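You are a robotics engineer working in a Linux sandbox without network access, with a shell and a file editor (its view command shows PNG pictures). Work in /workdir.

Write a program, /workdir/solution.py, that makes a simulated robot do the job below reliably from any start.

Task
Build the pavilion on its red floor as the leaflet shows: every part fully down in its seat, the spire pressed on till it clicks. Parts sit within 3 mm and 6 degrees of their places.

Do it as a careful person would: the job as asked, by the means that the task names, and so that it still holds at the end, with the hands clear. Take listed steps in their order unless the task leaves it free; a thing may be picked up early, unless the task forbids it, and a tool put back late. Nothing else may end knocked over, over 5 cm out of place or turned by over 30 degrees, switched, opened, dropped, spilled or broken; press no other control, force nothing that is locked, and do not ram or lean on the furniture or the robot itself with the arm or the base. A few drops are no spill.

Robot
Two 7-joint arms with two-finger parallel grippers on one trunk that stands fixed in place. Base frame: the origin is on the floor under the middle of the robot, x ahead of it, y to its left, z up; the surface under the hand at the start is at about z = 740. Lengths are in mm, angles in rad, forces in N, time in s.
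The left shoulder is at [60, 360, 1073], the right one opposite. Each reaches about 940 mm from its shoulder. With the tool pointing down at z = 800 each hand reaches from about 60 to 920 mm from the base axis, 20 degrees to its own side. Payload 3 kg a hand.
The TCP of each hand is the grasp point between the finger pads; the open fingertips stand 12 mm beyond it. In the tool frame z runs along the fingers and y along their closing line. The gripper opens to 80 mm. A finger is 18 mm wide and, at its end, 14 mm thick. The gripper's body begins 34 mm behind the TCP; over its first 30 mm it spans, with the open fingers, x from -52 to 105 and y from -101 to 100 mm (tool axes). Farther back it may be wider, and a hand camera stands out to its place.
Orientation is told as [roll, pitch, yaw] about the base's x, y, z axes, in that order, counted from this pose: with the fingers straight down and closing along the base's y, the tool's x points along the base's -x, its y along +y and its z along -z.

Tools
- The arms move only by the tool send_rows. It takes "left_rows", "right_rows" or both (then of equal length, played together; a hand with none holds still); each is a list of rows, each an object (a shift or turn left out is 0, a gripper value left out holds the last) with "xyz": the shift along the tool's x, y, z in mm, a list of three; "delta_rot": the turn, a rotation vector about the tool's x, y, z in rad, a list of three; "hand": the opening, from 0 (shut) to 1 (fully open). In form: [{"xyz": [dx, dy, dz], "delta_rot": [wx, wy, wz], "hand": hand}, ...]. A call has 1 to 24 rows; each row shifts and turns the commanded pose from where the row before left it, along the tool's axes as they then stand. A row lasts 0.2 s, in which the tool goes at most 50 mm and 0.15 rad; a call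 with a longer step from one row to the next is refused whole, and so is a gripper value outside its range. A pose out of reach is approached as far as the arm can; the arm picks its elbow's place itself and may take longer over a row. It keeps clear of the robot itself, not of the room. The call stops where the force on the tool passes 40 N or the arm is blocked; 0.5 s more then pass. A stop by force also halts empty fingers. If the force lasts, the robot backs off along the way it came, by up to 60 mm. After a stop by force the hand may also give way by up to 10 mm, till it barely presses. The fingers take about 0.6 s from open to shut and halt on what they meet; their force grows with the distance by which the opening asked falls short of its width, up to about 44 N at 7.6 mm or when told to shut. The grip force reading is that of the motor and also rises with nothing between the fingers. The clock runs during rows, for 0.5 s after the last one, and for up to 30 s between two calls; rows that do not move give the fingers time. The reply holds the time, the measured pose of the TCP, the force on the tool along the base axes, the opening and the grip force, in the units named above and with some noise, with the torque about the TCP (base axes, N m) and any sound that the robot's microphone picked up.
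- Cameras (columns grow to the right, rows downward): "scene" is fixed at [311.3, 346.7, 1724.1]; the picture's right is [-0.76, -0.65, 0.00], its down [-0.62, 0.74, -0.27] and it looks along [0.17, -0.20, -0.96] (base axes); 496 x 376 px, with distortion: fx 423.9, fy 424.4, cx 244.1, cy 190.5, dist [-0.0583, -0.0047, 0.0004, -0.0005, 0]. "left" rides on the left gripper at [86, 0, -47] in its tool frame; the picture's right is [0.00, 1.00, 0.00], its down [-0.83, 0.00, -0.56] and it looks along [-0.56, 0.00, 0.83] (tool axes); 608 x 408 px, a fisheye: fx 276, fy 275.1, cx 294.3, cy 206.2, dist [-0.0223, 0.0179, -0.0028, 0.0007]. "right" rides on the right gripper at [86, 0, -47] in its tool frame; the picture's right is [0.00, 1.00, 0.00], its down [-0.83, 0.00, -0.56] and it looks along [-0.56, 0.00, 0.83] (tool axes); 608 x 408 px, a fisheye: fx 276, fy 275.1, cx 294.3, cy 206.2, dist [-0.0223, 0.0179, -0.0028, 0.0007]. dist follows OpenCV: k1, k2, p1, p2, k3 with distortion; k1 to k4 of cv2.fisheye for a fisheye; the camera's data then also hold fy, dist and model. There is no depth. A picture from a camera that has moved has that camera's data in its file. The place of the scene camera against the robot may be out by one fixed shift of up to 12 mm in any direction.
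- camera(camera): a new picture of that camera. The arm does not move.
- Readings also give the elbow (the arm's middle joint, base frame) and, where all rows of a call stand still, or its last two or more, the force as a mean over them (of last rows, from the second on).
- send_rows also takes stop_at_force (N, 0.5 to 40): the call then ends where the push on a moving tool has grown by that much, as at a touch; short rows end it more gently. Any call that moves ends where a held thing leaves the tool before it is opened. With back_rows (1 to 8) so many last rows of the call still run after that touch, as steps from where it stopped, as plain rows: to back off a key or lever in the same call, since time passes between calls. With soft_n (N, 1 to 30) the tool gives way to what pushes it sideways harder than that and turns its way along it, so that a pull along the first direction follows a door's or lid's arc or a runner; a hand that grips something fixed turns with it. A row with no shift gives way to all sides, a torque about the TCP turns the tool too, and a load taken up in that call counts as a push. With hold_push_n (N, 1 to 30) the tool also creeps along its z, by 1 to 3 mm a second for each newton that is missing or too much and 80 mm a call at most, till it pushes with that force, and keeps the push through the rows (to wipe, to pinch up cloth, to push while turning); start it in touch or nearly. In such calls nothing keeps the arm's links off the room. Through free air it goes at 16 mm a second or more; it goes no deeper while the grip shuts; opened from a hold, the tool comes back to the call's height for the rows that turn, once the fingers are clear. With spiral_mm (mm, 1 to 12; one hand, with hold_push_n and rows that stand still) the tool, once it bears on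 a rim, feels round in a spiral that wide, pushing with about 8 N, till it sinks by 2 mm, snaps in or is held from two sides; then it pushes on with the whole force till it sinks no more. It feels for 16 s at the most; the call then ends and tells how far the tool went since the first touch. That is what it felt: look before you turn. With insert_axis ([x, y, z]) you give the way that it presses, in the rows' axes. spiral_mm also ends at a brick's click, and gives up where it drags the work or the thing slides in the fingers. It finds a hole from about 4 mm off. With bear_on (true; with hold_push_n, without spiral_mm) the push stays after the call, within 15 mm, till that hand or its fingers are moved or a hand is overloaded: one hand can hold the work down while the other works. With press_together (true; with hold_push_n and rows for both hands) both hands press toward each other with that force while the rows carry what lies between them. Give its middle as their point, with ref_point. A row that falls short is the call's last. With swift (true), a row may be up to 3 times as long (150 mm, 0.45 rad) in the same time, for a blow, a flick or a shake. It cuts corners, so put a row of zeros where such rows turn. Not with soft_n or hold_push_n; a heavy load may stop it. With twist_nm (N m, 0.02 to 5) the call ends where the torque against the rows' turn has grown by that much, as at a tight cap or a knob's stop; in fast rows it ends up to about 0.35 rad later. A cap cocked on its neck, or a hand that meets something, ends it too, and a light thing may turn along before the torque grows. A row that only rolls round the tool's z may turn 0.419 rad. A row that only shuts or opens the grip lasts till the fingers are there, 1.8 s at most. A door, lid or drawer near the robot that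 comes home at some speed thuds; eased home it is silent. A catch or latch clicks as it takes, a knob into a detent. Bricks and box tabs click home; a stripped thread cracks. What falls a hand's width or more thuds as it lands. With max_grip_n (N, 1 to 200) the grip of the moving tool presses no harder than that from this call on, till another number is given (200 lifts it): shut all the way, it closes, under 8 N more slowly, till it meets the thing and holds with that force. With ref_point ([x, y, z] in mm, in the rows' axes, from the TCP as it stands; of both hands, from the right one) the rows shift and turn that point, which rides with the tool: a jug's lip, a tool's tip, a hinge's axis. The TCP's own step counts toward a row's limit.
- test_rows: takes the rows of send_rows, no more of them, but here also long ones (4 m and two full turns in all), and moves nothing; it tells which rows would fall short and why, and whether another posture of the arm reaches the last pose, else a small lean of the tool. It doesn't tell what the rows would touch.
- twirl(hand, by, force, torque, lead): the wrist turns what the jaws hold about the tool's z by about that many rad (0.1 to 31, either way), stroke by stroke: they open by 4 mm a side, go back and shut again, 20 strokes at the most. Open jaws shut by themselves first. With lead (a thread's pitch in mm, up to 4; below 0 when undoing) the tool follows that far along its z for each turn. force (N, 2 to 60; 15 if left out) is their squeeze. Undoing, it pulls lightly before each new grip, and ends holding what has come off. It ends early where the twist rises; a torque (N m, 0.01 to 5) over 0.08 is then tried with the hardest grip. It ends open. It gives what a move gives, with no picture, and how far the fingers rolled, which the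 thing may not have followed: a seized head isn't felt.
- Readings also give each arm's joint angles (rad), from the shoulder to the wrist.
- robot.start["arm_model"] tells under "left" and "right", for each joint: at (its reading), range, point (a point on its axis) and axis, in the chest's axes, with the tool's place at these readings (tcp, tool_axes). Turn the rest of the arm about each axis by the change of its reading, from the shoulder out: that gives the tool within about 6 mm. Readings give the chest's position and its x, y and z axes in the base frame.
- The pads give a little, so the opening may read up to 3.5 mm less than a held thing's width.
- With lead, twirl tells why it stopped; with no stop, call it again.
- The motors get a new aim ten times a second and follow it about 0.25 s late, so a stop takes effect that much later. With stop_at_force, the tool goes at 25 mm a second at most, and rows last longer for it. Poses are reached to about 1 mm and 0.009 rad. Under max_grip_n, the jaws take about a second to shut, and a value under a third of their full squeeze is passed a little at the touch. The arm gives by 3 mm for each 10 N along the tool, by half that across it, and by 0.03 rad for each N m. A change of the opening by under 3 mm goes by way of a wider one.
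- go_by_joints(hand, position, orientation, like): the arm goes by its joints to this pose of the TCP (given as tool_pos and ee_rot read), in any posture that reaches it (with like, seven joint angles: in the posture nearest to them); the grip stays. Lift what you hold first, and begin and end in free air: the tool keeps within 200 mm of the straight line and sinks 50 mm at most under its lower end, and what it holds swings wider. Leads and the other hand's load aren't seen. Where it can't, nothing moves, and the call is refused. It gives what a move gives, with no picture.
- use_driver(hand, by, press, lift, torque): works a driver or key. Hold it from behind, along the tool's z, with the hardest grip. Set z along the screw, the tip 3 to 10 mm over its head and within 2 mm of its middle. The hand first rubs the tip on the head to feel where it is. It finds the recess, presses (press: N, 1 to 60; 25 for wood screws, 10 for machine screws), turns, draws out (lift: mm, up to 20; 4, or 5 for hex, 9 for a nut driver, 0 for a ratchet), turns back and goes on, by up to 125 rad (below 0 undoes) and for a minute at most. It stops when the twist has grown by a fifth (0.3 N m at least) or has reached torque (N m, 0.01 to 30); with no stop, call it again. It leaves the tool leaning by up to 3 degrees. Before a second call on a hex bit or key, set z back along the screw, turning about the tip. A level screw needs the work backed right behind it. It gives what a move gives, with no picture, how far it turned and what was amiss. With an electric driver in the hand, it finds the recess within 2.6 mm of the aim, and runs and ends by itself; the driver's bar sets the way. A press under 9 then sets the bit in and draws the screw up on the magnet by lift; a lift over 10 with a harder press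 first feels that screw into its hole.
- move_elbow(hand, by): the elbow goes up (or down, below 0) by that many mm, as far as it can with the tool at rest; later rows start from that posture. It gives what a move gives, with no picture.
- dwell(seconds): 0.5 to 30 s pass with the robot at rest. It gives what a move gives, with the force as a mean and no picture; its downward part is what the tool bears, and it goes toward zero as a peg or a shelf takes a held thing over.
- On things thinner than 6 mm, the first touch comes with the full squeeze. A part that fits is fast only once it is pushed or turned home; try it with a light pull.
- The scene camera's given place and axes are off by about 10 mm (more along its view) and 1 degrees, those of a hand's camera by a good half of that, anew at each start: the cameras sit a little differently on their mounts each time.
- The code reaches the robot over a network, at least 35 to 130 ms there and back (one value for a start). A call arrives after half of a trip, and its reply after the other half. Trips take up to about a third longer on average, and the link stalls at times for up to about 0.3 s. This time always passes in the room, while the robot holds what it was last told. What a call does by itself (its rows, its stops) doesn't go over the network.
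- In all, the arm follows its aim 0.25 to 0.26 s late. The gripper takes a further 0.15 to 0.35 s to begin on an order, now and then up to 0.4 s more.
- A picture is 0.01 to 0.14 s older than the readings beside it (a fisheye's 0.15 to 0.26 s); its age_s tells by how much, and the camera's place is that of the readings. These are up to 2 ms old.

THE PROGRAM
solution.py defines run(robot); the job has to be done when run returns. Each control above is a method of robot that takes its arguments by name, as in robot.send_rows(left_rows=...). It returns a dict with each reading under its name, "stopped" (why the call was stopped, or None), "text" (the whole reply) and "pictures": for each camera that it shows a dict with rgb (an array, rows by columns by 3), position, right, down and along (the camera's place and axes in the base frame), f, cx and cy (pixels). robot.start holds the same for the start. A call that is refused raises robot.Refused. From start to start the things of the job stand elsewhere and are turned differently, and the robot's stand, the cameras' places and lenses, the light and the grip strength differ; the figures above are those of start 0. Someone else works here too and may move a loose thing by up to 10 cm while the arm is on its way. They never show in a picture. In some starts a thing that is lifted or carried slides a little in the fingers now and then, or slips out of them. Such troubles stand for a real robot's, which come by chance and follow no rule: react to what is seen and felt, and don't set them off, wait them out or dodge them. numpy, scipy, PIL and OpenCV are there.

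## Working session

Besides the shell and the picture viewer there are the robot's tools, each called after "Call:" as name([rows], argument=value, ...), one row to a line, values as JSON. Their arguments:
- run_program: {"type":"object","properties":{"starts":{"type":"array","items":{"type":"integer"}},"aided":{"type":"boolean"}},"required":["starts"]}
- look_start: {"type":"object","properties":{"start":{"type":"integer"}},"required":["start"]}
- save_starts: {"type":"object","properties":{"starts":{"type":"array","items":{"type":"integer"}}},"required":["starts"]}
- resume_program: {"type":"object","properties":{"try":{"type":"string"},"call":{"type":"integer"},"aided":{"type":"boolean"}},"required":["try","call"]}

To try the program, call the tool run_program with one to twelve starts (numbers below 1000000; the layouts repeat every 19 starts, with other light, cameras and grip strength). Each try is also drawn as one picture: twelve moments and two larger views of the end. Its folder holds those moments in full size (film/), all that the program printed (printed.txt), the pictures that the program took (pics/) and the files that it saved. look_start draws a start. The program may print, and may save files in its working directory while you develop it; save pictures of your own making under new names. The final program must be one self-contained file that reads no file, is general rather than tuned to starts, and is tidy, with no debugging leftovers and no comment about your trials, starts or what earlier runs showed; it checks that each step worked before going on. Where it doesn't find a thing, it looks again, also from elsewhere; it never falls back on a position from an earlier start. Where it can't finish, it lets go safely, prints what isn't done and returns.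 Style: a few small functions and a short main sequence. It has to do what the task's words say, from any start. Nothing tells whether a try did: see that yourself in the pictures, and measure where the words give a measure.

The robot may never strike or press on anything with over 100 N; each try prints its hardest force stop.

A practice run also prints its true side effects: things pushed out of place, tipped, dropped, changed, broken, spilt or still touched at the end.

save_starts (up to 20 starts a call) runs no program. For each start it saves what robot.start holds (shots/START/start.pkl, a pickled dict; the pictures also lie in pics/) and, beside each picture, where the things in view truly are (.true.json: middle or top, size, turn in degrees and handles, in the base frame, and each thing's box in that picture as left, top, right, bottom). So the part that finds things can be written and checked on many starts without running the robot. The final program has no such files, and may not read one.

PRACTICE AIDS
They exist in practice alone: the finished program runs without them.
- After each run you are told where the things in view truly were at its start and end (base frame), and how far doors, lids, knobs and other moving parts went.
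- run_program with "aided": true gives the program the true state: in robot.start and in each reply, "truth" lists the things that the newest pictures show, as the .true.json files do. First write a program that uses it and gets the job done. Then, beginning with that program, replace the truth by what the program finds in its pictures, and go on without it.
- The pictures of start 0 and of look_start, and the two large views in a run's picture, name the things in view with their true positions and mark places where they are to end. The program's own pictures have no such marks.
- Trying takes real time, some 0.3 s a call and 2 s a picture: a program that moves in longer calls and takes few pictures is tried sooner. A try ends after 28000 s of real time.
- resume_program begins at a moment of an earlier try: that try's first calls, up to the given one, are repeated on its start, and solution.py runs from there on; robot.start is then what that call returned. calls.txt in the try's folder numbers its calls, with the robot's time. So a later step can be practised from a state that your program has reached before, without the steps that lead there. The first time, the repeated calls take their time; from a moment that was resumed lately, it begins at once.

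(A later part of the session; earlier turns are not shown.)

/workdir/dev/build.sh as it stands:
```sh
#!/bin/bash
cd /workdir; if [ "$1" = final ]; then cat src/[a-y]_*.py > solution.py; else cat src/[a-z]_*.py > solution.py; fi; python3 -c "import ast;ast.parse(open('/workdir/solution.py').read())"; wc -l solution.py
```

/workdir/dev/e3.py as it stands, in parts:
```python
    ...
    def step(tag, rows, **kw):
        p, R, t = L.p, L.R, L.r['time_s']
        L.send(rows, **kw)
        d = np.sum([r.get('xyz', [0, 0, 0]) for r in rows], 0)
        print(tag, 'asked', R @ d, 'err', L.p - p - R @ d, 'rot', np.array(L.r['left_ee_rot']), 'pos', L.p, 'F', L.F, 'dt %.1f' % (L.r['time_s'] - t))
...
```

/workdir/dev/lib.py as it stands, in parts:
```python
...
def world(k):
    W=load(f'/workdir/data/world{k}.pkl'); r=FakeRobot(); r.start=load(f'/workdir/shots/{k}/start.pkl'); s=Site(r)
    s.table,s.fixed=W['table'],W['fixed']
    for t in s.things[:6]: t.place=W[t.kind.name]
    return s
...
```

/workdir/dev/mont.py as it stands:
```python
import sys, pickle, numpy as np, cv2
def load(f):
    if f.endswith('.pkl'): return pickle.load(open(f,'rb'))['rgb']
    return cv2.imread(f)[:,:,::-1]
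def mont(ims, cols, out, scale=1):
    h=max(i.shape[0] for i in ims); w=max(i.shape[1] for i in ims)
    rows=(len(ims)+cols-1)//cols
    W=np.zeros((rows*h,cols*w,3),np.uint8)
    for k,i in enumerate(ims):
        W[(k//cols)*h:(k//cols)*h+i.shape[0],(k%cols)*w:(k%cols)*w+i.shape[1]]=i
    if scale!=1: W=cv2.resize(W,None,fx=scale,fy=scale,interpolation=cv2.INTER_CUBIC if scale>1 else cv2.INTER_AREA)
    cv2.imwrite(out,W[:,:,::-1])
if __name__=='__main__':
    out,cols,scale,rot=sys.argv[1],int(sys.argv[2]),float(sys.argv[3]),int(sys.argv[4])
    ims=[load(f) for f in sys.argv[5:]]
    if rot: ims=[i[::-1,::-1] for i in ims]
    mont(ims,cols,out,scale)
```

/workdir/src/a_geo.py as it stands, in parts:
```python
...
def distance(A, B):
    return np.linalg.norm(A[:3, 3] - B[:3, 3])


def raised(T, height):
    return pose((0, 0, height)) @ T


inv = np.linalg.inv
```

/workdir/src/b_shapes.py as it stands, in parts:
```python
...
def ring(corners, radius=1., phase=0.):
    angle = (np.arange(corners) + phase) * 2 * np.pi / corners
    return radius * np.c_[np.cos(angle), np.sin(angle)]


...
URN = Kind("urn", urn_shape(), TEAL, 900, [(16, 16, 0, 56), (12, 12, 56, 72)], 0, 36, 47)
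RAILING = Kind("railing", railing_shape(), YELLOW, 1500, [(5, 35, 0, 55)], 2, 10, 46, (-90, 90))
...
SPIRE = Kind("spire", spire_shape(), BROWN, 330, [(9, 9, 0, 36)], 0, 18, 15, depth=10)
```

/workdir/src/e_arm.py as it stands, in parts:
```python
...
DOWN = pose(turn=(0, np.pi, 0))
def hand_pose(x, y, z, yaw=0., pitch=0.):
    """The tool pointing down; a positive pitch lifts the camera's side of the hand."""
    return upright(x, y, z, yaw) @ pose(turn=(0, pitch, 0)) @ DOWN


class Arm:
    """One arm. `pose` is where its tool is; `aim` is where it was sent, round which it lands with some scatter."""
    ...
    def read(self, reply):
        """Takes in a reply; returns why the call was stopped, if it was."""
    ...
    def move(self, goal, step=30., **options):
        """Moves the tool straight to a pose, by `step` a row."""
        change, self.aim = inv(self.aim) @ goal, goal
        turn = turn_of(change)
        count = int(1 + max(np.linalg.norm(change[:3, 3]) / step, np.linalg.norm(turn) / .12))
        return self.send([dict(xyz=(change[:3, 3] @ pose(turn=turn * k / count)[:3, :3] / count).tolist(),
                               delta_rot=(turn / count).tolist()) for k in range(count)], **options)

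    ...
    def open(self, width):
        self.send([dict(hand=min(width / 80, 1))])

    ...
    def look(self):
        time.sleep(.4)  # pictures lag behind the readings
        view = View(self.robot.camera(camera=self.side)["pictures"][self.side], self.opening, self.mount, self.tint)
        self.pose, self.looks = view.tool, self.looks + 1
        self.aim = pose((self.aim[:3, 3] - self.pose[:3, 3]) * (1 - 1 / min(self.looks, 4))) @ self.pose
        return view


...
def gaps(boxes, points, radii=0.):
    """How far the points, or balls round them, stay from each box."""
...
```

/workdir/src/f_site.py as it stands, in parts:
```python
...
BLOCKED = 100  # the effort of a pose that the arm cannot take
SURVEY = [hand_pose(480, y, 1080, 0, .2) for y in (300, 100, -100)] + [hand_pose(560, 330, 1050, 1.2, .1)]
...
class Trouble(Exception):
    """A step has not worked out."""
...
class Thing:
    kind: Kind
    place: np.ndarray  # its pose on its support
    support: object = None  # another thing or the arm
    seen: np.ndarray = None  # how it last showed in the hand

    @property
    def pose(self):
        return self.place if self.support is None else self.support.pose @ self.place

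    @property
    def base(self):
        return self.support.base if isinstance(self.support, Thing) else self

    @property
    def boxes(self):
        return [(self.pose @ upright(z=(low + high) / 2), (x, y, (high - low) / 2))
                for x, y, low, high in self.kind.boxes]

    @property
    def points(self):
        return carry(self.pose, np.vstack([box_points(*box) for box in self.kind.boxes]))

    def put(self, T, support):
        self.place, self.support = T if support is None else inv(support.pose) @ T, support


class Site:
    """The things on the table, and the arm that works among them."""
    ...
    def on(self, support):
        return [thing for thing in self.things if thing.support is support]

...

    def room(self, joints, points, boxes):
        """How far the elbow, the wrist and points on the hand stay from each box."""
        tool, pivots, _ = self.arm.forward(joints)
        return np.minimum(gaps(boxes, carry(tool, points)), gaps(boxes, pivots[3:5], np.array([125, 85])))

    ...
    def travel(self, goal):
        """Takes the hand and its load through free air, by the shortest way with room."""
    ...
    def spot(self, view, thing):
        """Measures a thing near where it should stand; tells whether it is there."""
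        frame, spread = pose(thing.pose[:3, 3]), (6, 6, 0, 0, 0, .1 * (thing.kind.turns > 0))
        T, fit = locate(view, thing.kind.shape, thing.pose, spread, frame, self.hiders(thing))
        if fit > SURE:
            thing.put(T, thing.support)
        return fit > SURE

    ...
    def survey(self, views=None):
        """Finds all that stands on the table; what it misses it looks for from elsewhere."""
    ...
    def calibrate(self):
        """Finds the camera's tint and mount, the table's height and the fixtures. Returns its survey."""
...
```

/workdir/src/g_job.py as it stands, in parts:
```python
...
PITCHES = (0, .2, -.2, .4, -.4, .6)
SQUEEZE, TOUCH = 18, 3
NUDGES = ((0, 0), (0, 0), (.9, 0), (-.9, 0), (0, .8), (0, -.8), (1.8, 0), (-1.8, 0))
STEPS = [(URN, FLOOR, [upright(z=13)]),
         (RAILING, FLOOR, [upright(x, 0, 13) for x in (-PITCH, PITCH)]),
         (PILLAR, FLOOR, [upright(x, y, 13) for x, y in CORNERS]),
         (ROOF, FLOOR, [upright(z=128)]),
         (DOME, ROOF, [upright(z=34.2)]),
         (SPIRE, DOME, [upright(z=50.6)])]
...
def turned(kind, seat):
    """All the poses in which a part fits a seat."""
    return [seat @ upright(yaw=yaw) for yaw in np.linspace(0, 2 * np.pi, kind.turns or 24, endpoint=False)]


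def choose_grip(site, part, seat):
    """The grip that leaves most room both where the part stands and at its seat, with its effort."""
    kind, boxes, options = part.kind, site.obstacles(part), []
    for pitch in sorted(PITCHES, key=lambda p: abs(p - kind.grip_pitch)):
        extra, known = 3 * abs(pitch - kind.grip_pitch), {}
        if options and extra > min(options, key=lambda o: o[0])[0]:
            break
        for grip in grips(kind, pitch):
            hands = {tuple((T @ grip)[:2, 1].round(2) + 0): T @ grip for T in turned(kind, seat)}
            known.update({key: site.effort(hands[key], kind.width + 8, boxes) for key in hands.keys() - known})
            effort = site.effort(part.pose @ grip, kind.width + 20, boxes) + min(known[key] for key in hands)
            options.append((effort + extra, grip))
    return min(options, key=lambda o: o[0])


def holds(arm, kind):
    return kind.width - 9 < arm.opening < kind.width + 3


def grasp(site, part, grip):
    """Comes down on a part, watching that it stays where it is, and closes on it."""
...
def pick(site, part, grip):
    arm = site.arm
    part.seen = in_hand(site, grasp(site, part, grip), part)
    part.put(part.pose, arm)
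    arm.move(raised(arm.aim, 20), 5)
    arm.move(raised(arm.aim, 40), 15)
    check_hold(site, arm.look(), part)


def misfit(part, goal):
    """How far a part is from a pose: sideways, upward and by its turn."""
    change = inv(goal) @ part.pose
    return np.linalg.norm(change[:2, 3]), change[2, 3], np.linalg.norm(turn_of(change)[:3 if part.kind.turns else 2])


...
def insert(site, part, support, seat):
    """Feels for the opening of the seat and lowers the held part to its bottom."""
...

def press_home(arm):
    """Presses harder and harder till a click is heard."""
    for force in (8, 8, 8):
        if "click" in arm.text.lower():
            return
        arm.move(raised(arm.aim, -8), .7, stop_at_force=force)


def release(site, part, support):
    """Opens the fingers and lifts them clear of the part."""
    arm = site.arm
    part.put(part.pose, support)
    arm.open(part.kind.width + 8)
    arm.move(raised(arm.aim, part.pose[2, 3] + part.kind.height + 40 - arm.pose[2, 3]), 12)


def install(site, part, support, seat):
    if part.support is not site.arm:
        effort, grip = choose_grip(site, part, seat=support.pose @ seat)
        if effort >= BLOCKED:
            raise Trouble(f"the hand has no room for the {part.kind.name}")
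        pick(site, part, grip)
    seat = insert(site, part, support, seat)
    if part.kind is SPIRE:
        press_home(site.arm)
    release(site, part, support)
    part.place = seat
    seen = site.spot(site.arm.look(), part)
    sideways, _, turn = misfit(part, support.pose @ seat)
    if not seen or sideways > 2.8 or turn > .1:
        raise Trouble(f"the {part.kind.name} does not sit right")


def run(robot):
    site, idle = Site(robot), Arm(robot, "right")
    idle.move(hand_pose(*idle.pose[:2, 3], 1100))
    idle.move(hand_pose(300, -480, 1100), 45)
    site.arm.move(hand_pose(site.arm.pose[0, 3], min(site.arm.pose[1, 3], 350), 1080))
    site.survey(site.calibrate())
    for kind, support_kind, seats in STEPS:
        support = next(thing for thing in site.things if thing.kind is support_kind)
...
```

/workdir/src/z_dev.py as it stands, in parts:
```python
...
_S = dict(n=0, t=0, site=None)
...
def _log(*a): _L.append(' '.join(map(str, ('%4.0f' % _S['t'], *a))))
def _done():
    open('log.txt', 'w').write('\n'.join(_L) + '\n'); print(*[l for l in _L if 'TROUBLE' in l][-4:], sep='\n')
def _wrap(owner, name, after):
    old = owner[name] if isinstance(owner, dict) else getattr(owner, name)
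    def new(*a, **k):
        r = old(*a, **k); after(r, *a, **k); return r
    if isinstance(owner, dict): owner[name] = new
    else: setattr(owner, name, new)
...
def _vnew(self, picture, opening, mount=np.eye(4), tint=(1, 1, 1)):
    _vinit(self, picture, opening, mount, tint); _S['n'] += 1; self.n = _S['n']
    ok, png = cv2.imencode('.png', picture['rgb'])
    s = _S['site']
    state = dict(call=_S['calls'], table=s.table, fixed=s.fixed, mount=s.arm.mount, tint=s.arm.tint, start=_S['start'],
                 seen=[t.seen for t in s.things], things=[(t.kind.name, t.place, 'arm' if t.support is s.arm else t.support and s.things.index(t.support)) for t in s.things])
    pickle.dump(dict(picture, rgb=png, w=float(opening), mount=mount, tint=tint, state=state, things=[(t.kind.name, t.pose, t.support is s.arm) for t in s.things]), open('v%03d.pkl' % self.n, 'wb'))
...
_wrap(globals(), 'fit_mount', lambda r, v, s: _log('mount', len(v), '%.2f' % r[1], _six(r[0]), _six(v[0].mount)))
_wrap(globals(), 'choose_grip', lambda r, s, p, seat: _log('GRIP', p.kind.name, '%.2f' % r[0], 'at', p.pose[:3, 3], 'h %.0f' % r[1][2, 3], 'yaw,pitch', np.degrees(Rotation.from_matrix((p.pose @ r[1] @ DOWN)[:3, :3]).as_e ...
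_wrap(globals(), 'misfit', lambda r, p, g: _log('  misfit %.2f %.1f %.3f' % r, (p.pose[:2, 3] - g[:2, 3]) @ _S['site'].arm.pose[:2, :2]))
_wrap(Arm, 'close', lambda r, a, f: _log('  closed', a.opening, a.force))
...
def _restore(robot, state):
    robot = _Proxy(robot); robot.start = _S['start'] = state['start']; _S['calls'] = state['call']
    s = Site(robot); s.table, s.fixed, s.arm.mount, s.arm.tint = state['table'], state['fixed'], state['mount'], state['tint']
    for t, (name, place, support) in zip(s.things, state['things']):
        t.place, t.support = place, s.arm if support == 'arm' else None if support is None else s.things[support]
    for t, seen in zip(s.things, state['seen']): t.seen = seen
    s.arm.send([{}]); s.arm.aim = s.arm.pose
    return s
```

```bash
cd /workdir && python3 - <<'E'
s=open('src/g_job.py').read()
a=s.index('def press_home(arm):')
s=s[:a]+'''def press_home(arm):
    """Presses harder and harder till a click has been heard."""
    for force in (8, 14, 22):
        arm.move(raised(arm.aim, -9), .7, stop_at_force=force)
        if arm.clicked:
            return
    raise Trouble("the spire does not click")


def release(site, part):
    """Opens the fingers and lifts them clear of the part."""
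    arm = site.arm
    arm.open(part.kind.width + 8)
    arm.move(raised(arm.aim, part.pose[2, 3] + part.kind.height + 40 - arm.pose[2, 3]), 12)


def sits(part, support, seat):
    errors = [misfit(part, support.pose @ T) for T in turned(part.kind, seat)]
    return part.support is support and any(aside < 2.8 and abs(up) < 2 and turn < .1 for aside, up, turn in errors)


def install(site, part, support, seat):
    arm = site.arm
    if sits(part, support, seat):
        return
    if part.support is not arm:
        pick(site, part, best_grip(site, part, turned(part.kind, support.pose @ seat)))
    arm.clicked = False
    seat = insert(site, part, support, seat)
    if part.kind is SPIRE:
        press_home(arm)
    part.place, part.support = seat, support
    release(site, part)
    if not site.spot(arm.look(), part) or not sits(part, support, seat):
        raise Trouble(f"the {part.kind.name} does not sit right")


# ---------------------------------------------------------------- making room


def plan_room(site, jobs):
    """Small shifts of the floor and the block that leave the hand room for some jobs."""
    def strain(shifts):
        for base, place, shift in zip(bases, places, shifts):
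            base.place = pose(shift) @ place
        moved = sum(1 + np.linalg.norm(shift) / 25 for shift in shifts if shift.any())
        return moved + sum(np.exp(-site.clearance(base) / 4) for base in bases) + sum(
            choose_grip(site, part, turned(part.kind, support.pose @ seat))[0] for part, support, seat in jobs)

    bases = site.floor, site.block
    places, shifts = [base.place for base in bases], np.zeros((2, 3))
    steps = [np.outer(np.eye(2)[k], (*step, 0)) for k in range(2) for step in ring(8, 10)]
    least = strain(shifts)
    while least > CRAMPED:
        options = [(strain(s), s) for s in shifts + steps if all(
            distance(pose(shift) @ place, base.first) < MOST_SHIFT for base, place, shift in zip(bases, places, s))]
        if min(option[0] for option in options) >= least:
            break
        least, shifts = min(options, key=lambda option: option[0])
    strain(0 * shifts)
    return [(base, shift) for base, shift in zip(bases, shifts) if shift.any()]


def drag(site, base, shift):
    """Slides the floor or the block over the table by a low part that stands in it."""
    handles = [part for part in site.on(base) if part.kind in (URN, RAILING)]
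    if not handles:
        raise Trouble(f"the {base.kind.name} is in the way")
    part = min(handles, key=lambda part: choose_grip(site, part, [pose(shift) @ part.pose])[0])
    grasp(site, part, best_grip(site, part, [pose(shift) @ part.pose]))
    before = site.arm.pose
    site.arm.move(pose(shift) @ site.arm.aim, 3, stop_at_force=15)
    base.place = site.arm.pose @ inv(before) @ base.place
    release(site, part)


def make_room(site, jobs):
    for _ in range(2):
        shifts = plan_room(site, jobs)
        for base, shift in shifts:
            drag(site, base, shift)
        if not shifts:
            return
        site.survey()


# ---------------------------------------------------------------- the job


def recover(site, part=None):
    """Takes the hand out of the work and finds out how things stand now."""
    arm = site.arm
    if not (site.on(arm) and holds(arm, part.kind)):
        arm.open(min(arm.opening + 12, 80))
        for load in site.on(arm):
            load.place, load.support = load.home
    arm.move(raised(arm.aim, max(site.table + 200 - arm.pose[2, 3], 50)), 10)
    site.survey()


def persist(site, step, *arguments):
    """Does a step, and after a trouble does it anew."""
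    for _ in range(ATTEMPTS):
        try:
            return step(site, *arguments)
        except Trouble as trouble:
            print("Trying again:", trouble)
            recover(site, *arguments[:1])
    return step(site, *arguments)


def run(robot):
    site, idle = Site(robot), Arm(robot, "right")
    idle.move(hand_pose(*idle.pose[:2, 3], 1100))
    idle.move(hand_pose(300, -480, 1100), 45)
    site.arm.move(hand_pose(site.arm.pose[0, 3], min(site.arm.pose[1, 3], 350), 1080))
    site.survey(site.calibrate())
    for thing in site.things:
        thing.first = thing.pose
    for kind, support_kind, seats in STEPS:
        support = next(thing for thing in site.things if thing.kind is support_kind)
        parts = sorted((thing for thing in site.things if thing.kind is kind), key=lambda t: t.pose[1, 3])
        jobs = [(part, support, seat) for part, seat in zip(parts, seats)]
        if kind is RAILING:
            make_room(site, jobs)
        for job in jobs:
            persist(site, install, *job)
    site.travel(SURVEY[0])
'''
s=s.replace('''def choose_grip(site, part, seat):
    """The grip that leaves most room both where the part stands and at its seat, with its effort."""''','''def choose_grip(site, part, goals):
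    """The grip that leaves most room both where the part stands and at one of its goals, with its effort."""''')
s=s.replace("T @ grip for T in turned(kind, seat)}","T @ grip for T in goals}")
s=s.replace('''def holds(arm, kind):''','''def best_grip(site, part, goals):
    effort, grip = choose_grip(site, part, goals)
    if effort >= BLOCKED:
        raise Trouble(f"the hand has no room for the {part.kind.name}")
    return grip


def holds(arm, kind):''')
s=s.replace('''    part.put(part.pose, arm)
''','''    part.home = part.place, part.support
    part.put(part.pose, arm)
''')
s=s.replace("SQUEEZE, TOUCH = 18, 3\n","SQUEEZE, TOUCH = 18, 3\nATTEMPTS, CRAMPED, MOST_SHIFT = 4, 4, 37\n")
open('src/g_job.py','w').write(s)
s=open('src/f_site.py').read()
s=s.replace('''    seen: np.ndarray = None  # how it last showed in the hand
''','''    seen: np.ndarray = None  # how it last showed in the hand
    home: tuple = None  # its place and support before it was picked up
    first: np.ndarray = None  # its pose at the outset
''')
s=s.replace('''    def room(self, joints''','''    def clearance(self, thing):
        """How far a thing on the table stands from the others."""
        others = [other for other in self.on(None) if other is not thing]
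        return min(gaps(self.fixed[1:] + [other.boxes[0] for other in others], thing.points).min(),
                   *(gaps(thing.boxes, other.points).min() for other in others))

    def room(self, joints''')
open('src/f_site.py','w').write(s)
E
cat > dev/t20.py <<'E'
exec(open('/workdir/dev/lib.py').read())
for k in map(int,sys.argv[1:]):
    s=world(k); out=[]; t0=time.time()
    for t in s.things: t.first=t.pose
    for kind,sk,seats in STEPS:
        sup=next(t for t in s.things if t.kind is sk)
        parts=sorted((t for t in s.things if t.kind is kind),key=lambda t:t.pose[1,3]); jobs=[(p,sup,q) for p,q in zip(parts,seats)]
        if kind is RAILING:
            for b,sh in plan_room(s,jobs):
                hs=[choose_grip(s,p,[pose(sh)@p.pose])[0] for p in s.on(b) if p.kind in (URN,RAILING)]
                b.place=pose(sh)@b.place; out.append('DRAG %s %s h%.1f c%.0f'%(b.kind.name,sh[:2].round(),min(hs),s.clearance(b)))
        for p,sup,q in jobs:
            e,g=choose_grip(s,p,turned(kind,sup.pose@q)); out.append('%s %s%.1f@%.1f'%(kind.name[:2],'**'*int(e>50),e,-np.arcsin((g@DOWN)[2,0])))
            p.place,p.support=q,sup
    print(k,' | '.join(out),'%.0fs'%(time.time()-t0),flush=True)
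E
export OMP_NUM_THREADS=1 OPENBLAS_NUM_THREADS=1; (python3 dev/t20.py 0 1 2 3 4 5 6 7 8 > /tmp/o1 2>&1 &  python3 dev/t20.py 9 10 11 12 13 14 15 16 17 18 > /tmp/o2 2>&1; wait); cat /tmp/o1 /tmp/o2
```

```text
0 ur 0.0@-0.0 | DRAG block [ -0. -10.] h0.2 c34 | ra 0.9@-0.0 | ra 1.5@-0.0 | pi 0.1@-0.0 | pi 0.1@-0.0 | pi 0.1@-0.0 | pi 0.1@-0.0 | ro 0.1@-0.0 | do 0.7@0.6 | sp 1.0@-0.0 9s
1 ur 0.0@-0.0 | ra 0.9@-0.0 | ra 1.1@-0.0 | pi 0.1@-0.0 | pi 0.1@-0.0 | pi 0.0@-0.0 | pi 0.0@-0.0 | ro 0.7@0.2 | do 0.7@0.6 | sp 1.0@-0.0 6s
2 ur 0.0@-0.0 | ra 0.9@-0.0 | ra 3.0@0.2 | pi 0.1@-0.0 | pi 0.1@-0.0 | pi 0.0@-0.0 | pi 0.0@-0.0 | ro 0.1@-0.0 | do 0.7@0.6 | sp 1.0@-0.0 5s
3 ur 0.0@-0.0 | ra 0.9@-0.0 | ra 1.0@-0.0 | pi 0.1@-0.0 | pi 0.1@-0.0 | pi 0.0@-0.0 | pi 0.1@-0.0 | ro 0.1@-0.0 | do 1.9@0.6 | sp 1.1@-0.0 5s
4 ur 0.0@-0.0 | ra 1.8@-0.0 | ra 1.4@-0.0 | pi 0.1@-0.0 | pi 0.1@-0.0 | pi 0.1@-0.0 | pi 0.1@-0.0 | ro 0.7@0.2 | do 0.7@0.6 | sp 1.0@-0.0 4s
5 ur 0.0@-0.0 | DRAG block [ -0. -20.] h0.2 c68 | ra 0.9@-0.0 | ra 1.4@-0.0 | pi 0.1@-0.0 | pi 0.1@-0.0 | pi 0.0@-0.0 | pi 0.0@-0.0 | ro 0.7@-0.2 | do 0.7@0.6 | sp 1.0@-0.0 17s
6 ur 0.0@-0.0 | DRAG floor [ -0. -20.] h0.1 c5 | ra 1.3@-0.0 | ra 0.9@-0.0 | pi 0.1@-0.0 | pi 0.1@-0.0 | pi 0.0@-0.0 | pi 0.0@-0.0 | ro 0.1@-0.0 | do 0.7@0.6 | sp 1.2@-0.0 18s
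7 ur 0.0@-0.0 | ra 0.9@-0.0 | ra 1.0@-0.0 | pi 0.1@-0.0 | pi 0.1@-0.0 | pi 0.0@-0.0 | pi 0.0@-0.0 | ro 0.1@-0.0 | do 0.7@0.6 | sp 1.2@-0.0 4s
8 ur 0.0@-0.0 | DRAG block [ -0. -10.] h0.2 c48 | ra 0.9@-0.0 | ra 1.6@-0.0 | pi 0.1@-0.0 | pi 0.1@-0.0 | pi 0.0@-0.0 | pi 0.2@-0.0 | ro 0.1@-0.0 | do 0.7@0.6 | sp 3.4@-0.4 11s
9 ur 0.1@-0.0 | DRAG block [ -0. -20.] h0.2 c41 | ra 0.9@-0.0 | ra 1.2@-0.0 | pi 0.1@-0.0 | pi 0.1@-0.0 | pi 0.0@-0.0 | pi 0.0@-0.0 | ro 0.1@-0.0 | do 0.7@0.6 | sp 1.0@-0.0 16s
10 ur 0.0@-0.0 | ra 0.9@-0.0 | ra 1.6@-0.0 | pi 0.1@-0.0 | pi 0.2@-0.0 | pi 0.1@-0.0 | pi 0.4@-0.0 | ro 0.1@-0.0 | do 0.7@0.6 | sp 2.0@0.2 6s
11 ur 0.0@-0.0 | ra 1.0@-0.0 | ra 2.2@0.2 | pi 0.1@-0.0 | pi 0.1@-0.0 | pi 0.0@-0.0 | pi 0.0@-0.0 | ro 0.1@-0.0 | do 0.7@0.6 | sp 1.0@-0.0 5s
12 ur 0.0@-0.0 | DRAG floor [-10. -20.] h0.1 c38 | ra 1.2@-0.0 | ra 1.4@-0.0 | pi 0.1@-0.0 | pi 0.1@-0.0 | pi 0.0@-0.0 | pi 0.0@-0.0 | ro 0.1@-0.0 | do 0.7@0.6 | sp 1.1@-0.0 26s
13 ur 0.0@-0.0 | DRAG floor [ -0. -10.] h0.1 c37 | DRAG block [  7. -27.] h0.3 c10 | ra 1.1@-0.0 | ra 1.2@-0.0 | pi 0.1@-0.0 | pi 0.1@-0.0 | pi 0.0@-0.0 | pi 0.1@-0.0 | ro 0.1@-0.0 | do 0.7@0.6 | sp 1.0@-0.0 32s
14 ur 0.0@-0.0 | DRAG floor [-10.   0.] h0.1 c27 | ra 1.5@-0.0 | ra 1.0@-0.0 | pi 0.1@-0.0 | pi 0.1@-0.0 | pi 0.0@-0.0 | pi 0.1@-0.0 | ro 0.1@-0.0 | do 0.7@0.6 | sp 1.0@-0.0 9s
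15 ur 0.1@-0.0 | DRAG block [ -3. -27.] h0.2 c27 | ra 0.9@-0.0 | ra 1.1@-0.0 | pi 0.1@-0.0 | pi 0.1@-0.0 | pi 0.0@-0.0 | pi 0.1@-0.0 | ro 0.1@-0.0 | do 0.7@0.6 | sp 1.0@-0.0 24s
16 ur 0.0@-0.0 | ra 0.9@-0.0 | ra 1.6@-0.0 | pi 0.1@-0.0 | pi 0.1@-0.0 | pi 0.1@-0.0 | pi 0.2@-0.0 | ro 0.1@-0.0 | do 0.7@0.6 | sp 1.0@-0.0 4s
17 ur 0.0@-0.0 | ra 0.9@-0.0 | ra 1.0@-0.0 | pi 0.1@-0.0 | pi 0.1@-0.0 | pi 0.0@-0.0 | pi 0.1@-0.0 | ro 1.3@0.4 | do 0.7@0.6 | sp 1.0@-0.0 5s
18 ur 0.0@-0.0 | ra 0.9@-0.0 | ra 1.7@-0.0 | pi 0.1@-0.0 | pi 0.1@-0.0 | pi 0.0@-0.0 | pi 0.0@-0.0 | ro 0.1@-0.0 | do 0.7@0.6 | sp 1.2@-0.0 6s
```

```bash
cd /workdir && python3 - <<'E'
s=open('src/z_dev.py').read()
s=s.replace("lambda r, s, p, seat: _log('GRIP', p.kind.name, '%.2f' % r[0], 'at', p.pose[:3, 3], 'h %.0f' % r[1][2, 3], 'yaw,pitch', np.degrees(Rotation.from_matrix((p.pose @ r[1] @ DOWN)[:3, :3]).as_euler('xyz'))[:0:-1]))",
"lambda r, s, p, seat: _log('GRIP', p.kind.name, 'at', p.pose[:3, 3], 'h %.0f' % r[2, 3], 'yaw,pitch', np.degrees(Rotation.from_matrix((p.pose @ r @ DOWN)[:3, :3]).as_euler('xyz'))[:0:-1]))\n_wrap(globals(), 'plan_room', lambda r, s, j: _log('ROOM', [(b.kind.name, x) for b, x in r]))")
s=s.replace("_wrap(globals(), 'choose_grip'","_wrap(globals(), 'best_grip'")
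s=s.replace("_wrap(globals(), 'misfit', lambda r, p, g: _log(","_wrap(globals(), 'misfit', lambda r, p, g: r[2] < .1 and _log(")
s=s.replace("print(*[l for l in _L if 'TROUBLE' in l][-4:], sep='\\n')","print('END', _S['t'], _S['calls'])")
s=s.replace("seen=[t.seen for t in s.things],","seen=[(t.seen, t.first, t.home and (t.home[0], t.home[1] and s.things.index(t.home[1]))) for t in s.things],")
s=s.replace("for t, seen in zip(s.things, state['seen']): t.seen = seen","for t, (seen, first, home) in zip(s.things, state['seen']): t.seen, t.first, t.home = seen, first, home and (home[0], None if home[1] is None else s.things[home[1]])")
open('src/z_dev.py','w').write(s)
E
dev/build.sh
```

```text
1204 solution.py
```

Call:
run_program(starts=[19,24,25,32,36,27])

```text
start 19: the program ran to its end; ended at 506 s after 330 calls; force stops 0; side effects: none; picture: runs/021_start19/film.png
truly, at the start (base frame, mm): pavilion floor middle [445.0, 219.0, 754.0], turned -13.0 degrees; foam pillar middle [556.0, 453.0, 811.0], turned -90.0 degrees; foam pillar middle [557.0, 381.0, 811.0], turned -90.0 degrees; foam pillar middle [666.0, 454.0, 811.0], turned -90.0 degrees; foam pillar middle [667.0, 382.0, 811.0], turned -90.0 degrees; foam railing middle [471.0, 453.0, 776.0], turned -90.0 degrees; foam railing middle [472.0, 381.0, 776.0], turned -90.0 degrees; flower urn middle [609.0, 89.0, 776.0], turned 125.0 degrees; pavilion roof middle [409.0, 16.0, 763.0], turned -98.0 degrees; onion dome middle [403.0, -126.0, 770.0], turned -92.0 degrees; spire middle [563.0, -61.0, 758.0], turned -49.0 degrees; drying block middle [557.0, 417.0, 751.0], turned -90.0 degrees; foam ladybird middle [457.0, -285.0, 749.0], turned -90.0 degrees
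truly, at the end (base frame, mm): pavilion floor middle [446.0, 219.0, 754.0], turned -13.0 degrees; foam pillar middle [509.0, 258.0, 816.0], turned 76.0 degrees; foam pillar middle [383.0, 180.0, 816.0], turned -103.0 degrees; foam pillar middle [407.0, 282.0, 816.0], turned 166.0 degrees; foam pillar middle [485.0, 157.0, 816.0], turned -103.0 degrees; foam railing middle [497.0, 207.0, 781.0], turned 167.0 degrees; flower urn middle [446.0, 219.0, 789.0], turned 127.0 degrees; pavilion roof middle [446.0, 220.0, 891.0], turned -103.0 degrees; onion dome middle [447.0, 220.0, 932.0], turned -90.0 degrees; spire middle [447.0, 220.0, 970.0], turned -92.0 degrees; drying block middle [552.0, 405.0, 751.0], turned -87.0 degrees; clock stalk middle [455.0, -500.0, 787.0], turned -90.0 degrees; seed disc middle [457.0, -375.0, 746.0], turned -90.0 degrees; leaf pair middle [372.0, -300.0, 746.0], turned -96.0 degrees; foam ladybird middle [457.0, -285.0, 749.0], turned -90.0 degrees; leaflet middle [838.0, 245.0, 873.0], turned -93.0 degrees
END 505.6 330

start 24: the program ran to its end; ended at 543 s after 341 calls; force stops 0; side effects: none; picture: runs/021_start24/film.png
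truly, at the start (base frame, mm): pavilion floor middle [711.0, 162.0, 754.0], turned 78.0 degrees; foam pillar middle [697.0, 441.0, 811.0], turned -100.0 degrees; foam pillar middle [684.0, 370.0, 811.0], turned -100.0 degrees; foam pillar middle [805.0, 421.0, 811.0], turned -100.0 degrees; foam pillar middle [792.0, 350.0, 811.0], turned -100.0 degrees; foam railing middle [613.0, 456.0, 776.0], turned -100.0 degrees; foam railing middle [600.0, 385.0, 776.0], turned -100.0 degrees; flower urn middle [567.0, -158.0, 776.0], turned -122.0 degrees; pavilion roof middle [750.0, -56.0, 763.0], turned -143.0 degrees; onion dome middle [582.0, -23.0, 770.0], turned -89.0 degrees; spire middle [501.0, 150.0, 758.0], turned 169.0 degrees; foam ladybird middle [607.0, -285.0, 749.0], turned -90.0 degrees; leaf pair middle [522.0, -300.0, 746.0], turned -96.0 degrees; large petal ring middle [752.0, -290.0, 745.0], turned -82.0 degrees
truly, at the end (base frame, mm): pavilion floor middle [711.0, 162.0, 754.0], turned 78.0 degrees; foam pillar middle [772.0, 202.0, 816.0], turned -102.0 degrees; foam pillar middle [650.0, 121.0, 816.0], turned -102.0 degrees; foam pillar middle [751.0, 101.0, 816.0], turned -103.0 degrees; foam pillar middle [671.0, 223.0, 816.0], turned -100.0 degrees; foam railing middle [721.0, 214.0, 781.0], turned 78.0 degrees; foam railing middle [701.0, 111.0, 781.0], turned -102.0 degrees; flower urn middle [711.0, 162.0, 789.0], turned -118.0 degrees; pavilion roof middle [711.0, 162.0, 891.0], turned -102.0 degrees; onion dome middle [711.0, 162.0, 932.0], turned -101.0 degrees; spire middle [711.0, 162.0, 970.0], turned 172.0 degrees; drying block middle [688.0, 392.0, 751.0], turned -96.0 degrees
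END 542.5 341

start 25: the program ran to its end; ended at 652 s after 415 calls; force stops 0; side effects: none; picture: runs/021_start25/film.png
truly, at the start (base frame, mm): pavilion floor middle [630.0, 171.0, 754.0], turned -92.0 degrees; foam pillar middle [655.0, 397.0, 811.0], turned -102.0 degrees; foam pillar middle [640.0, 327.0, 811.0], turned -102.0 degrees; foam pillar middle [762.0, 375.0, 811.0], turned -102.0 degrees; foam pillar middle [748.0, 304.0, 811.0], turned -102.0 degrees; foam railing middle [571.0, 415.0, 776.0], turned -102.0 degrees; foam railing middle [557.0, 344.0, 776.0], turned -102.0 degrees; flower urn middle [445.0, 313.0, 776.0], turned -11.0 degrees; pavilion roof middle [746.0, -24.0, 763.0], turned -103.0 degrees; onion dome middle [472.0, 93.0, 770.0], turned 135.0 degrees; spire middle [586.0, -3.0, 758.0], turned 83.0 degrees; drying block middle [647.0, 362.0, 751.0], turned -102.0 degrees; leaf pair middle [472.0, -300.0, 746.0], turned -96.0 degrees; foam ladybird middle [557.0, -285.0, 749.0], turned -90.0 degrees
truly, at the end (base frame, mm): pavilion floor middle [628.0, 155.0, 754.0], turned -92.0 degrees; foam pillar middle [681.0, 205.0, 816.0], turned -92.0 degrees; foam pillar middle [575.0, 104.0, 816.0], turned -92.0 degrees; foam pillar middle [678.0, 101.0, 816.0], turned -92.0 degrees; foam pillar middle [577.0, 209.0, 816.0], turned -92.0 degrees; foam railing middle [630.0, 206.0, 781.0], turned 88.0 degrees; foam railing middle [626.0, 103.0, 781.0], turned 88.0 degrees; flower urn middle [628.0, 154.0, 789.0], turned -13.0 degrees; pavilion roof middle [628.0, 155.0, 891.0], turned -92.0 degrees; onion dome middle [629.0, 155.0, 932.0], turned 88.0 degrees; spire middle [621.0, 109.0,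 898.0], turned 57.0 degrees; drying block middle [647.0, 362.0, 751.0], turned -102.0 degrees; leaf pair middle [472.0, -300.0, 746.0], turned -96.0 degrees; clock stalk middle [555.0, -500.0, 787.0], turned -90.0 degrees; seed disc middle [557.0, -375.0, 746.0], turned -90.0 degrees
Trying again: the pillar does not go into its seat
Trying again: the spire slipped out of the fingers
Trying again: the hand has no room for the spire
Trying again: the hand has no room for the spire
Trying again: the hand has no room for the spire
END 651.1 415

start 32: the program ran to its end; ended at 242 s after 125 calls; force stops 0; side effects: none; picture: runs/021_start32/film.png
truly, at the start (base frame, mm): pavilion floor middle [556.0, 235.0, 754.0], turned -72.0 degrees; foam pillar middle [570.0, 464.0, 811.0], turned -91.0 degrees; foam pillar middle [568.0, 392.0, 811.0], turned -91.0 degrees; foam pillar middle [680.0, 462.0, 811.0], turned -91.0 degrees; foam pillar middle [678.0, 390.0, 811.0], turned -91.0 degrees; foam railing middle [485.0, 466.0, 776.0], turned -91.0 degrees; foam railing middle [483.0, 394.0, 776.0], turned -91.0 degrees; flower urn middle [346.0, 51.0, 776.0], turned 168.0 degrees; pavilion roof middle [483.0, -61.0, 763.0], turned -82.0 degrees; onion dome middle [391.0, 162.0, 770.0], turned -32.0 degrees; spire middle [617.0, -34.0, 758.0], turned 156.0 degrees; drying block middle [569.0, 428.0, 751.0], turned -91.0 degrees; large petal ring middle [602.0, -290.0, 745.0], turned -82.0 degrees; leaflet middle [875.0, 235.0, 873.0], turned -91.0 degrees; foam ladybird middle [457.0, -285.0, 749.0], turned -90.0 degrees
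truly, at the end (base frame, mm): pavilion floor middle [556.0, 224.0, 754.0], turned -73.0 degrees; foam pillar middle [570.0, 445.0, 811.0], turned -87.0 degrees; foam pillar middle [574.0, 373.0, 811.0], turned -87.0 degrees; foam pillar middle [680.0, 451.0, 811.0], turned -87.0 degrees; foam pillar middle [684.0, 379.0, 811.0], turned -87.0 degrees; foam railing middle [486.0, 441.0, 776.0], turned -87.0 degrees; foam railing middle [490.0, 368.0, 776.0], turned -90.0 degrees; flower urn middle [556.0, 223.0, 789.0], turned 170.0 degrees; pavilion roof middle [483.0, -61.0, 763.0], turned -82.0 degrees; onion dome middle [391.0, 162.0, 770.0], turned -32.0 degrees; spire middle [617.0, -34.0, 758.0], turned 156.0 degrees; drying block middle [572.0, 408.0, 751.0], turned -87.0 degrees; clock stalk middle [455.0, -500.0, 787.0], turned -90.0 degrees; leaflet middle [875.0, 235.0, 873.0], turned -91.0 degrees; seed disc middle [457.0, -375.0, 746.0], turned -90.0 degrees; leaf pair middle [372.0, -300.0, 746.0], turned -96.0 degrees
Trying again: the hand has no room for the railing
Trying again: the hand has no room for the railing
Trying again: the hand has no room for the railing
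Trying again: the hand has no room for the railing
END 241.7 125

start 36: the program ran to its end; ended at 732 s after 518 calls; force stops 0; side effects: pv dome is still touched; picture: runs/021_start36/film.png
truly, at the start (base frame, mm): pavilion floor middle [672.0, 247.0, 754.0], turned -158.0 degrees; foam pillar middle [680.0, 486.0, 811.0], turned -82.0 degrees; foam pillar middle [690.0, 415.0, 811.0], turned -82.0 degrees; foam pillar middle [788.0, 502.0, 811.0], turned -82.0 degrees; foam pillar middle [799.0, 431.0, 811.0], turned -82.0 degrees; foam railing middle [596.0, 474.0, 776.0], turned -82.0 degrees; foam railing middle [606.0, 403.0, 776.0], turned -82.0 degrees; flower urn middle [524.0, 18.0, 776.0], turned 176.0 degrees; pavilion roof middle [798.0, -38.0, 763.0], turned -164.0 degrees; onion dome middle [501.0, 228.0, 770.0], turned -157.0 degrees; spire middle [673.0, -26.0, 758.0], turned 117.0 degrees; foam ladybird middle [607.0, -235.0, 749.0], turned -90.0 degrees; leaf pair middle [522.0, -250.0, 746.0], turned -96.0 degrees; drying block middle [685.0, 451.0, 751.0], turned -82.0 degrees; large petal ring middle [752.0, -240.0, 745.0], turned -82.0 degrees; seed disc middle [607.0, -325.0, 746.0], turned -90.0 degrees
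truly, at the end (base frame, mm): pavilion floor middle [677.0, 245.0, 754.0], turned -158.0 degrees; foam pillar middle [648.0, 178.0, 816.0], turned -68.0 degrees; foam pillar middle [707.0, 313.0, 816.0], turned -68.0 degrees; foam pillar middle [745.0, 216.0, 816.0], turned 22.0 degrees; foam pillar middle [610.0, 275.0, 816.0], turned -68.0 degrees; foam railing middle [725.0, 264.0, 781.0], turned -158.0 degrees; foam railing middle [628.0, 227.0, 781.0], turned -158.0 degrees; flower urn middle [676.0, 246.0, 789.0], turned -176.0 degrees; pavilion roof middle [678.0, 245.0, 891.0], turned -158.0 degrees; onion dome middle [678.0, 245.0, 947.0], turned -18.0 degrees; spire middle [673.0, -26.0, 758.0], turned 117.0 degrees; drying block middle [685.0, 451.0, 751.0], turned -82.0 degrees; leaflet middle [1005.0, 273.0, 873.0], turned -90.0 degrees
Trying again: the dome does not go into its seat
Trying again: the dome does not go into its seat
Trying again: the dome does not go into its seat
Trying again: the dome does not go into its seat
END 731.9 518

start 27: the program ran to its end; ended at 689 s after 386 calls; force stops 0; side effects: none; picture: runs/021_start27/film.png
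truly, at the start (base frame, mm): pavilion floor middle [548.0, 228.0, 754.0], turned -93.0 degrees; foam pillar middle [520.0, 514.0, 811.0], turned -82.0 degrees; foam pillar middle [530.0, 443.0, 811.0], turned -82.0 degrees; foam pillar middle [629.0, 530.0, 811.0], turned -82.0 degrees; foam pillar middle [639.0, 459.0, 811.0], turned -82.0 degrees; foam railing middle [436.0, 502.0, 776.0], turned -82.0 degrees; foam railing middle [446.0, 430.0, 776.0], turned -82.0 degrees; flower urn middle [408.0, 326.0, 776.0], turned 114.0 degrees; pavilion roof middle [724.0, -8.0, 763.0], turned 171.0 degrees; onion dome middle [458.0, 18.0, 770.0], turned 115.0 degrees; spire middle [623.0, 114.0, 758.0], turned 58.0 degrees; drying block middle [525.0, 478.0, 751.0], turned -82.0 degrees; foam ladybird middle [507.0, -235.0, 749.0], turned -90.0 degrees; large petal ring middle [652.0, -240.0, 745.0], turned -82.0 degrees; leaf pair middle [422.0, -250.0, 746.0], turned -96.0 degrees; seed disc middle [507.0, -325.0, 746.0], turned -90.0 degrees
truly, at the end (base frame, mm): pavilion floor middle [551.0, 231.0, 754.0], turned -93.0 degrees; foam pillar middle [600.0, 176.0, 816.0], turned -3.0 degrees; foam pillar middle [502.0, 286.0, 816.0], turned -94.0 degrees; foam pillar middle [606.0, 280.0, 816.0], turned 86.0 degrees; foam pillar middle [496.0, 182.0, 816.0], turned -94.0 degrees; foam railing middle [554.0, 283.0, 781.0], turned -93.0 degrees; foam railing middle [548.0, 179.0, 781.0], turned -93.0 degrees; flower urn middle [551.0, 231.0, 789.0], turned 111.0 degrees; pavilion roof middle [552.0, 231.0, 891.0], turned 176.0 degrees; onion dome middle [552.0, 230.0, 932.0], turned 112.0 degrees; spire middle [623.0, 114.0, 758.0], turned 58.0 degrees;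 leaflet middle [925.0, 189.0, 873.0], turned -89.0 degrees; large petal ring middle [652.0, -240.0, 745.0], turned -82.0 degrees; drying block middle [523.0, 464.0, 751.0], turned -78.0 degrees; foam ladybird middle [507.0, -235.0, 749.0], turned -90.0 degrees; leaf pair middle [422.0, -250.0, 746.0], turned -96.0 degrees
Trying again: the hand met something on its way down to the spire
Trying again: the hand met something on its way down to the spire
Trying again: the hand met something on its way down to the spire
Trying again: the hand met something on its way down to the spire
END 689.2 386
```

```bash
cd /workdir; cd runs; echo == 25; grep -n -B14 -A3 "TROUBLE the pillar" 021_start25/log.txt | cut -c1-150 | tail -5; awk '/GRIP spire/{f=1} f' 021_start25/log.txt | cut -c1-170 | head -40; echo == 32; awk '/ROOM/{f=1} f' 021_start32/log.txt | grep -v swing | cut -c1-150 | head -40
```

```text
== 25
263- 364   PROBE F [ 0.6  0.8 13.9] [ 2.   0.1 -5.6]
264: 364 TROUBLE the pillar does not go into its seat
265- 369   swing [679.4  99.8 996.3] err 0.6
266- 374   swing [ 480.  300. 1080.] err 0.5
267- 376   swing [ 480.  100. 1080.] err 0.8
 527 GRIP spire at [586.   -2.7 738.8] h 15 yaw,pitch [75. -0.]
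 534   swing [ 628.5  153.8 1056.8] err 0.4
 540   swing [ 586.    -2.7 1056.8] err 0.7
 542   swing [586.   -2.7 836.8] err 0.2
 542   v112 spot spire 0.88 d [ 0.5 -0.4  0.   0.   0.   0. ] [586.5  -3.1 738.8]
 544   v113 spot spire 0.91 d [0.  0.1 0.  0.  0.  0. ] [586.6  -3.  738.8]
 548   v114 spot spire 0.91 d [ 0.2 -0.1  0.   0.   0.   0. ] [586.7  -3.1 738.8]
 552   closed 16.3 [ 0.1  0.5 -0.3]
 552   v115 spot spire 0.85 d [-0.2  0.9  0.   0.   0.   0. ] [586.5  -2.2 738.8]
 552   v115 held spire 1.00 [ 1.  -0.3 -0.7] [0.7 0.3 0.2]
 555   v116 held spire 0.95 [ 1.5 -0.  -1.1] [-0.3  1.   0. ]
 557   swing [586.5  -3.2 944.1] err 0.4
 559   REPLY stopped (left hand): the held thing left the tool; the commanded pose  ['heard: thud'] F [ 0.2 -0.8  0.4] w 0.3
 559   swing [ 628.   154.4 1027.2] err 0.5
 559 TROUBLE the spire slipped out of the fingers
 565   swing [ 480.  300. 1080.] err 0.2
 568   swing [ 480.  100. 1080.] err 1.3
 571   swing [ 480. -100. 1080.] err 1.1
 574   swing [ 560.  330. 1050.] err 1.7
 574 find floor True [627.8 154.7 738.9|0.2 -0.0 88.5]
 574 find block True [647.2 361.6 738.8|-0.0 -0.0 -101.7]
 574 find spire True [928.5 32.2 738.8|0.0 0.0 0.0]
 574   misfit 324.52 -212.2 0.003 [   5.1 -324. ]
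 574   misfit 324.52 -212.2 0.003 [   5.1 -324. ]
 574   misfit 324.52 -212.2 0.003 [   5.1 -324. ]
 574   misfit 324.52 -212.2 0.003 [   5.1 -324. ]
 574   misfit 324.52 -212.2 0.003 [   5.1 -324. ]
 574   misfit 324.52 -212.2 0.003 [   5.1 -324. ]
 574   misfit 324.52 -212.2 0.003 [   5.1 -324. ]
 574   misfit 324.52 -212.2 0.003 [   5.1 -324. ]
 574   misfit 324.52 -212.2 0.003 [   5.1 -324. ]
 574   misfit 324.52 -212.2 0.003 [   5.1 -324. ]
 574   misfit 324.52 -212.2 0.003 [   5.1 -324. ]
 574   misfit 324.52 -212.2 0.003 [   5.1 -324. ]
 574   misfit 324.52 -212.2 0.003 [   5.1 -324. ]
 574   misfit 324.52 -212.2 0.004 [   5.1 -324. ]
 574   misfit 324.52 -212.2 0.004 [   5.1 -324. ]
 574   misfit 324.52 -212.2 0.004 [   5.1 -324. ]
 574   misfit 324.52 -212.2 0.004 [   5.1 -324. ]
 574   misfit 324.52 -212.2 0.004 [   5.1 -324. ]
== 32
  88 ROOM [('floor', array([ -0., -10.,   0.])), ('block', array([  7.1, -27.1,   0. ]))]
  88 GRIP urn at [555.1 235.  752.4] h 47 yaw,pitch [62.5 -0. ]
 116   v18 spot urn 0.68 d [ 0.9  1.6  0.   0.   0.  -0. ] [556.  236.5 752.4]
 119   v19 spot urn 0.74 d [-0.7 -1.9  0.   0.   0.  -0. ] [555.3 234.6 752.4]
 122   v20 spot urn 0.89 d [ 0.2 -0.5  0.   0.   0.  -0. ] [555.5 234.1 752.4]
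 126   closed 34.2 [-0.3 -0.8 -1.2]
 126   v21 spot urn 0.70 d [ 0.2 -0.8  0.   0.   0.  -0. ] [555.7 233.2 752.4]
 131 GRIP railing at [483.  393.7 747.9] h 46 yaw,pitch [-1.1 -0. ]
 138   v22 spot railing 1.00 d [ 0.1 -0.1  0.   0.   0.  -0. ] [483.1 393.6 747.9]
 141   v23 spot railing 0.97 d [ 0.2  0.1  0.   0.   0.  -0.1] [483.3 393.7 747.9]
 144   v24 spot railing 0.92 d [-0.7 -0.1  0.   0.   0.   0.3] [482.6 393.7 747.9]
 148   closed 9.8 [-0.4  0.5 -0.3]
 148   v25 spot railing 0.89 d [ 0.  -1.3  0.   0.   0.   0. ] [482.6 392.4 747.9]
 165 find floor True [556.1 224.0 739.5|0.0 -0.1 107.6]
 165 find block True [572.2 408.7 739.9|0.1 0.1 -87.5]
 165 find roof True [482.5 -60.9 739.4|0.0 0.0 7.9]
 165 find dome True [391.3 162.2 739.4|0.0 0.0 0.0]
 165 find spire True [616.9 -33.7 739.4|0.0 0.0 -0.0]
 165 ROOM []
 165 TROUBLE the hand has no room for the railing
 191 find floor True [556.1 223.9 739.5|0.0 -0.1 107.5]
 191 find block True [572.0 408.9 739.9|0.1 0.1 -87.1]
 191 find roof True [482.5 -60.7 739.4|0.0 0.0 7.9]
 191 find dome True [391.4 162.3 739.4|0.0 0.0 0.0]
 191 find spire True [616.9 -33.5 739.4|0.0 0.0 -0.0]
 191 TROUBLE the hand has no room for the railing
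 207 find floor True [556.2 223.9 739.5|0.0 -0.1 107.5]
 207 find block True [572.1 408.9 739.9|0.1 0.1 -87.2]
 207 find roof True [482.6 -61.0 739.4|0.0 0.0 8.0]
 207 find dome True [391.2 162.0 739.4|0.0 0.0 0.0]
 207 find spire True [616.8 -33.7 739.4|0.0 0.0 -0.0]
 207 TROUBLE the hand has no room for the railing
 224 find floor True [556.2 223.8 739.5|0.0 -0.1 107.5]
 224 find block True [572.0 408.8 739.9|0.1 0.1 -87.1]
 224 find roof True [482.8 -60.6 739.4|0.0 0.0 8.0]
 224 find dome True [391.3 162.2 739.4|0.0 0.0 -0.0]
 224 find spire True [616.8 -33.3 739.4|0.0 0.0 -0.0]
 224 TROUBLE the hand has no room for the railing
 242 find floor True [556.2 224.0 739.5|0.0 -0.1 107.5]
 242 find block True [572.1 408.9 739.9|0.1 0.1 -87.2]
```

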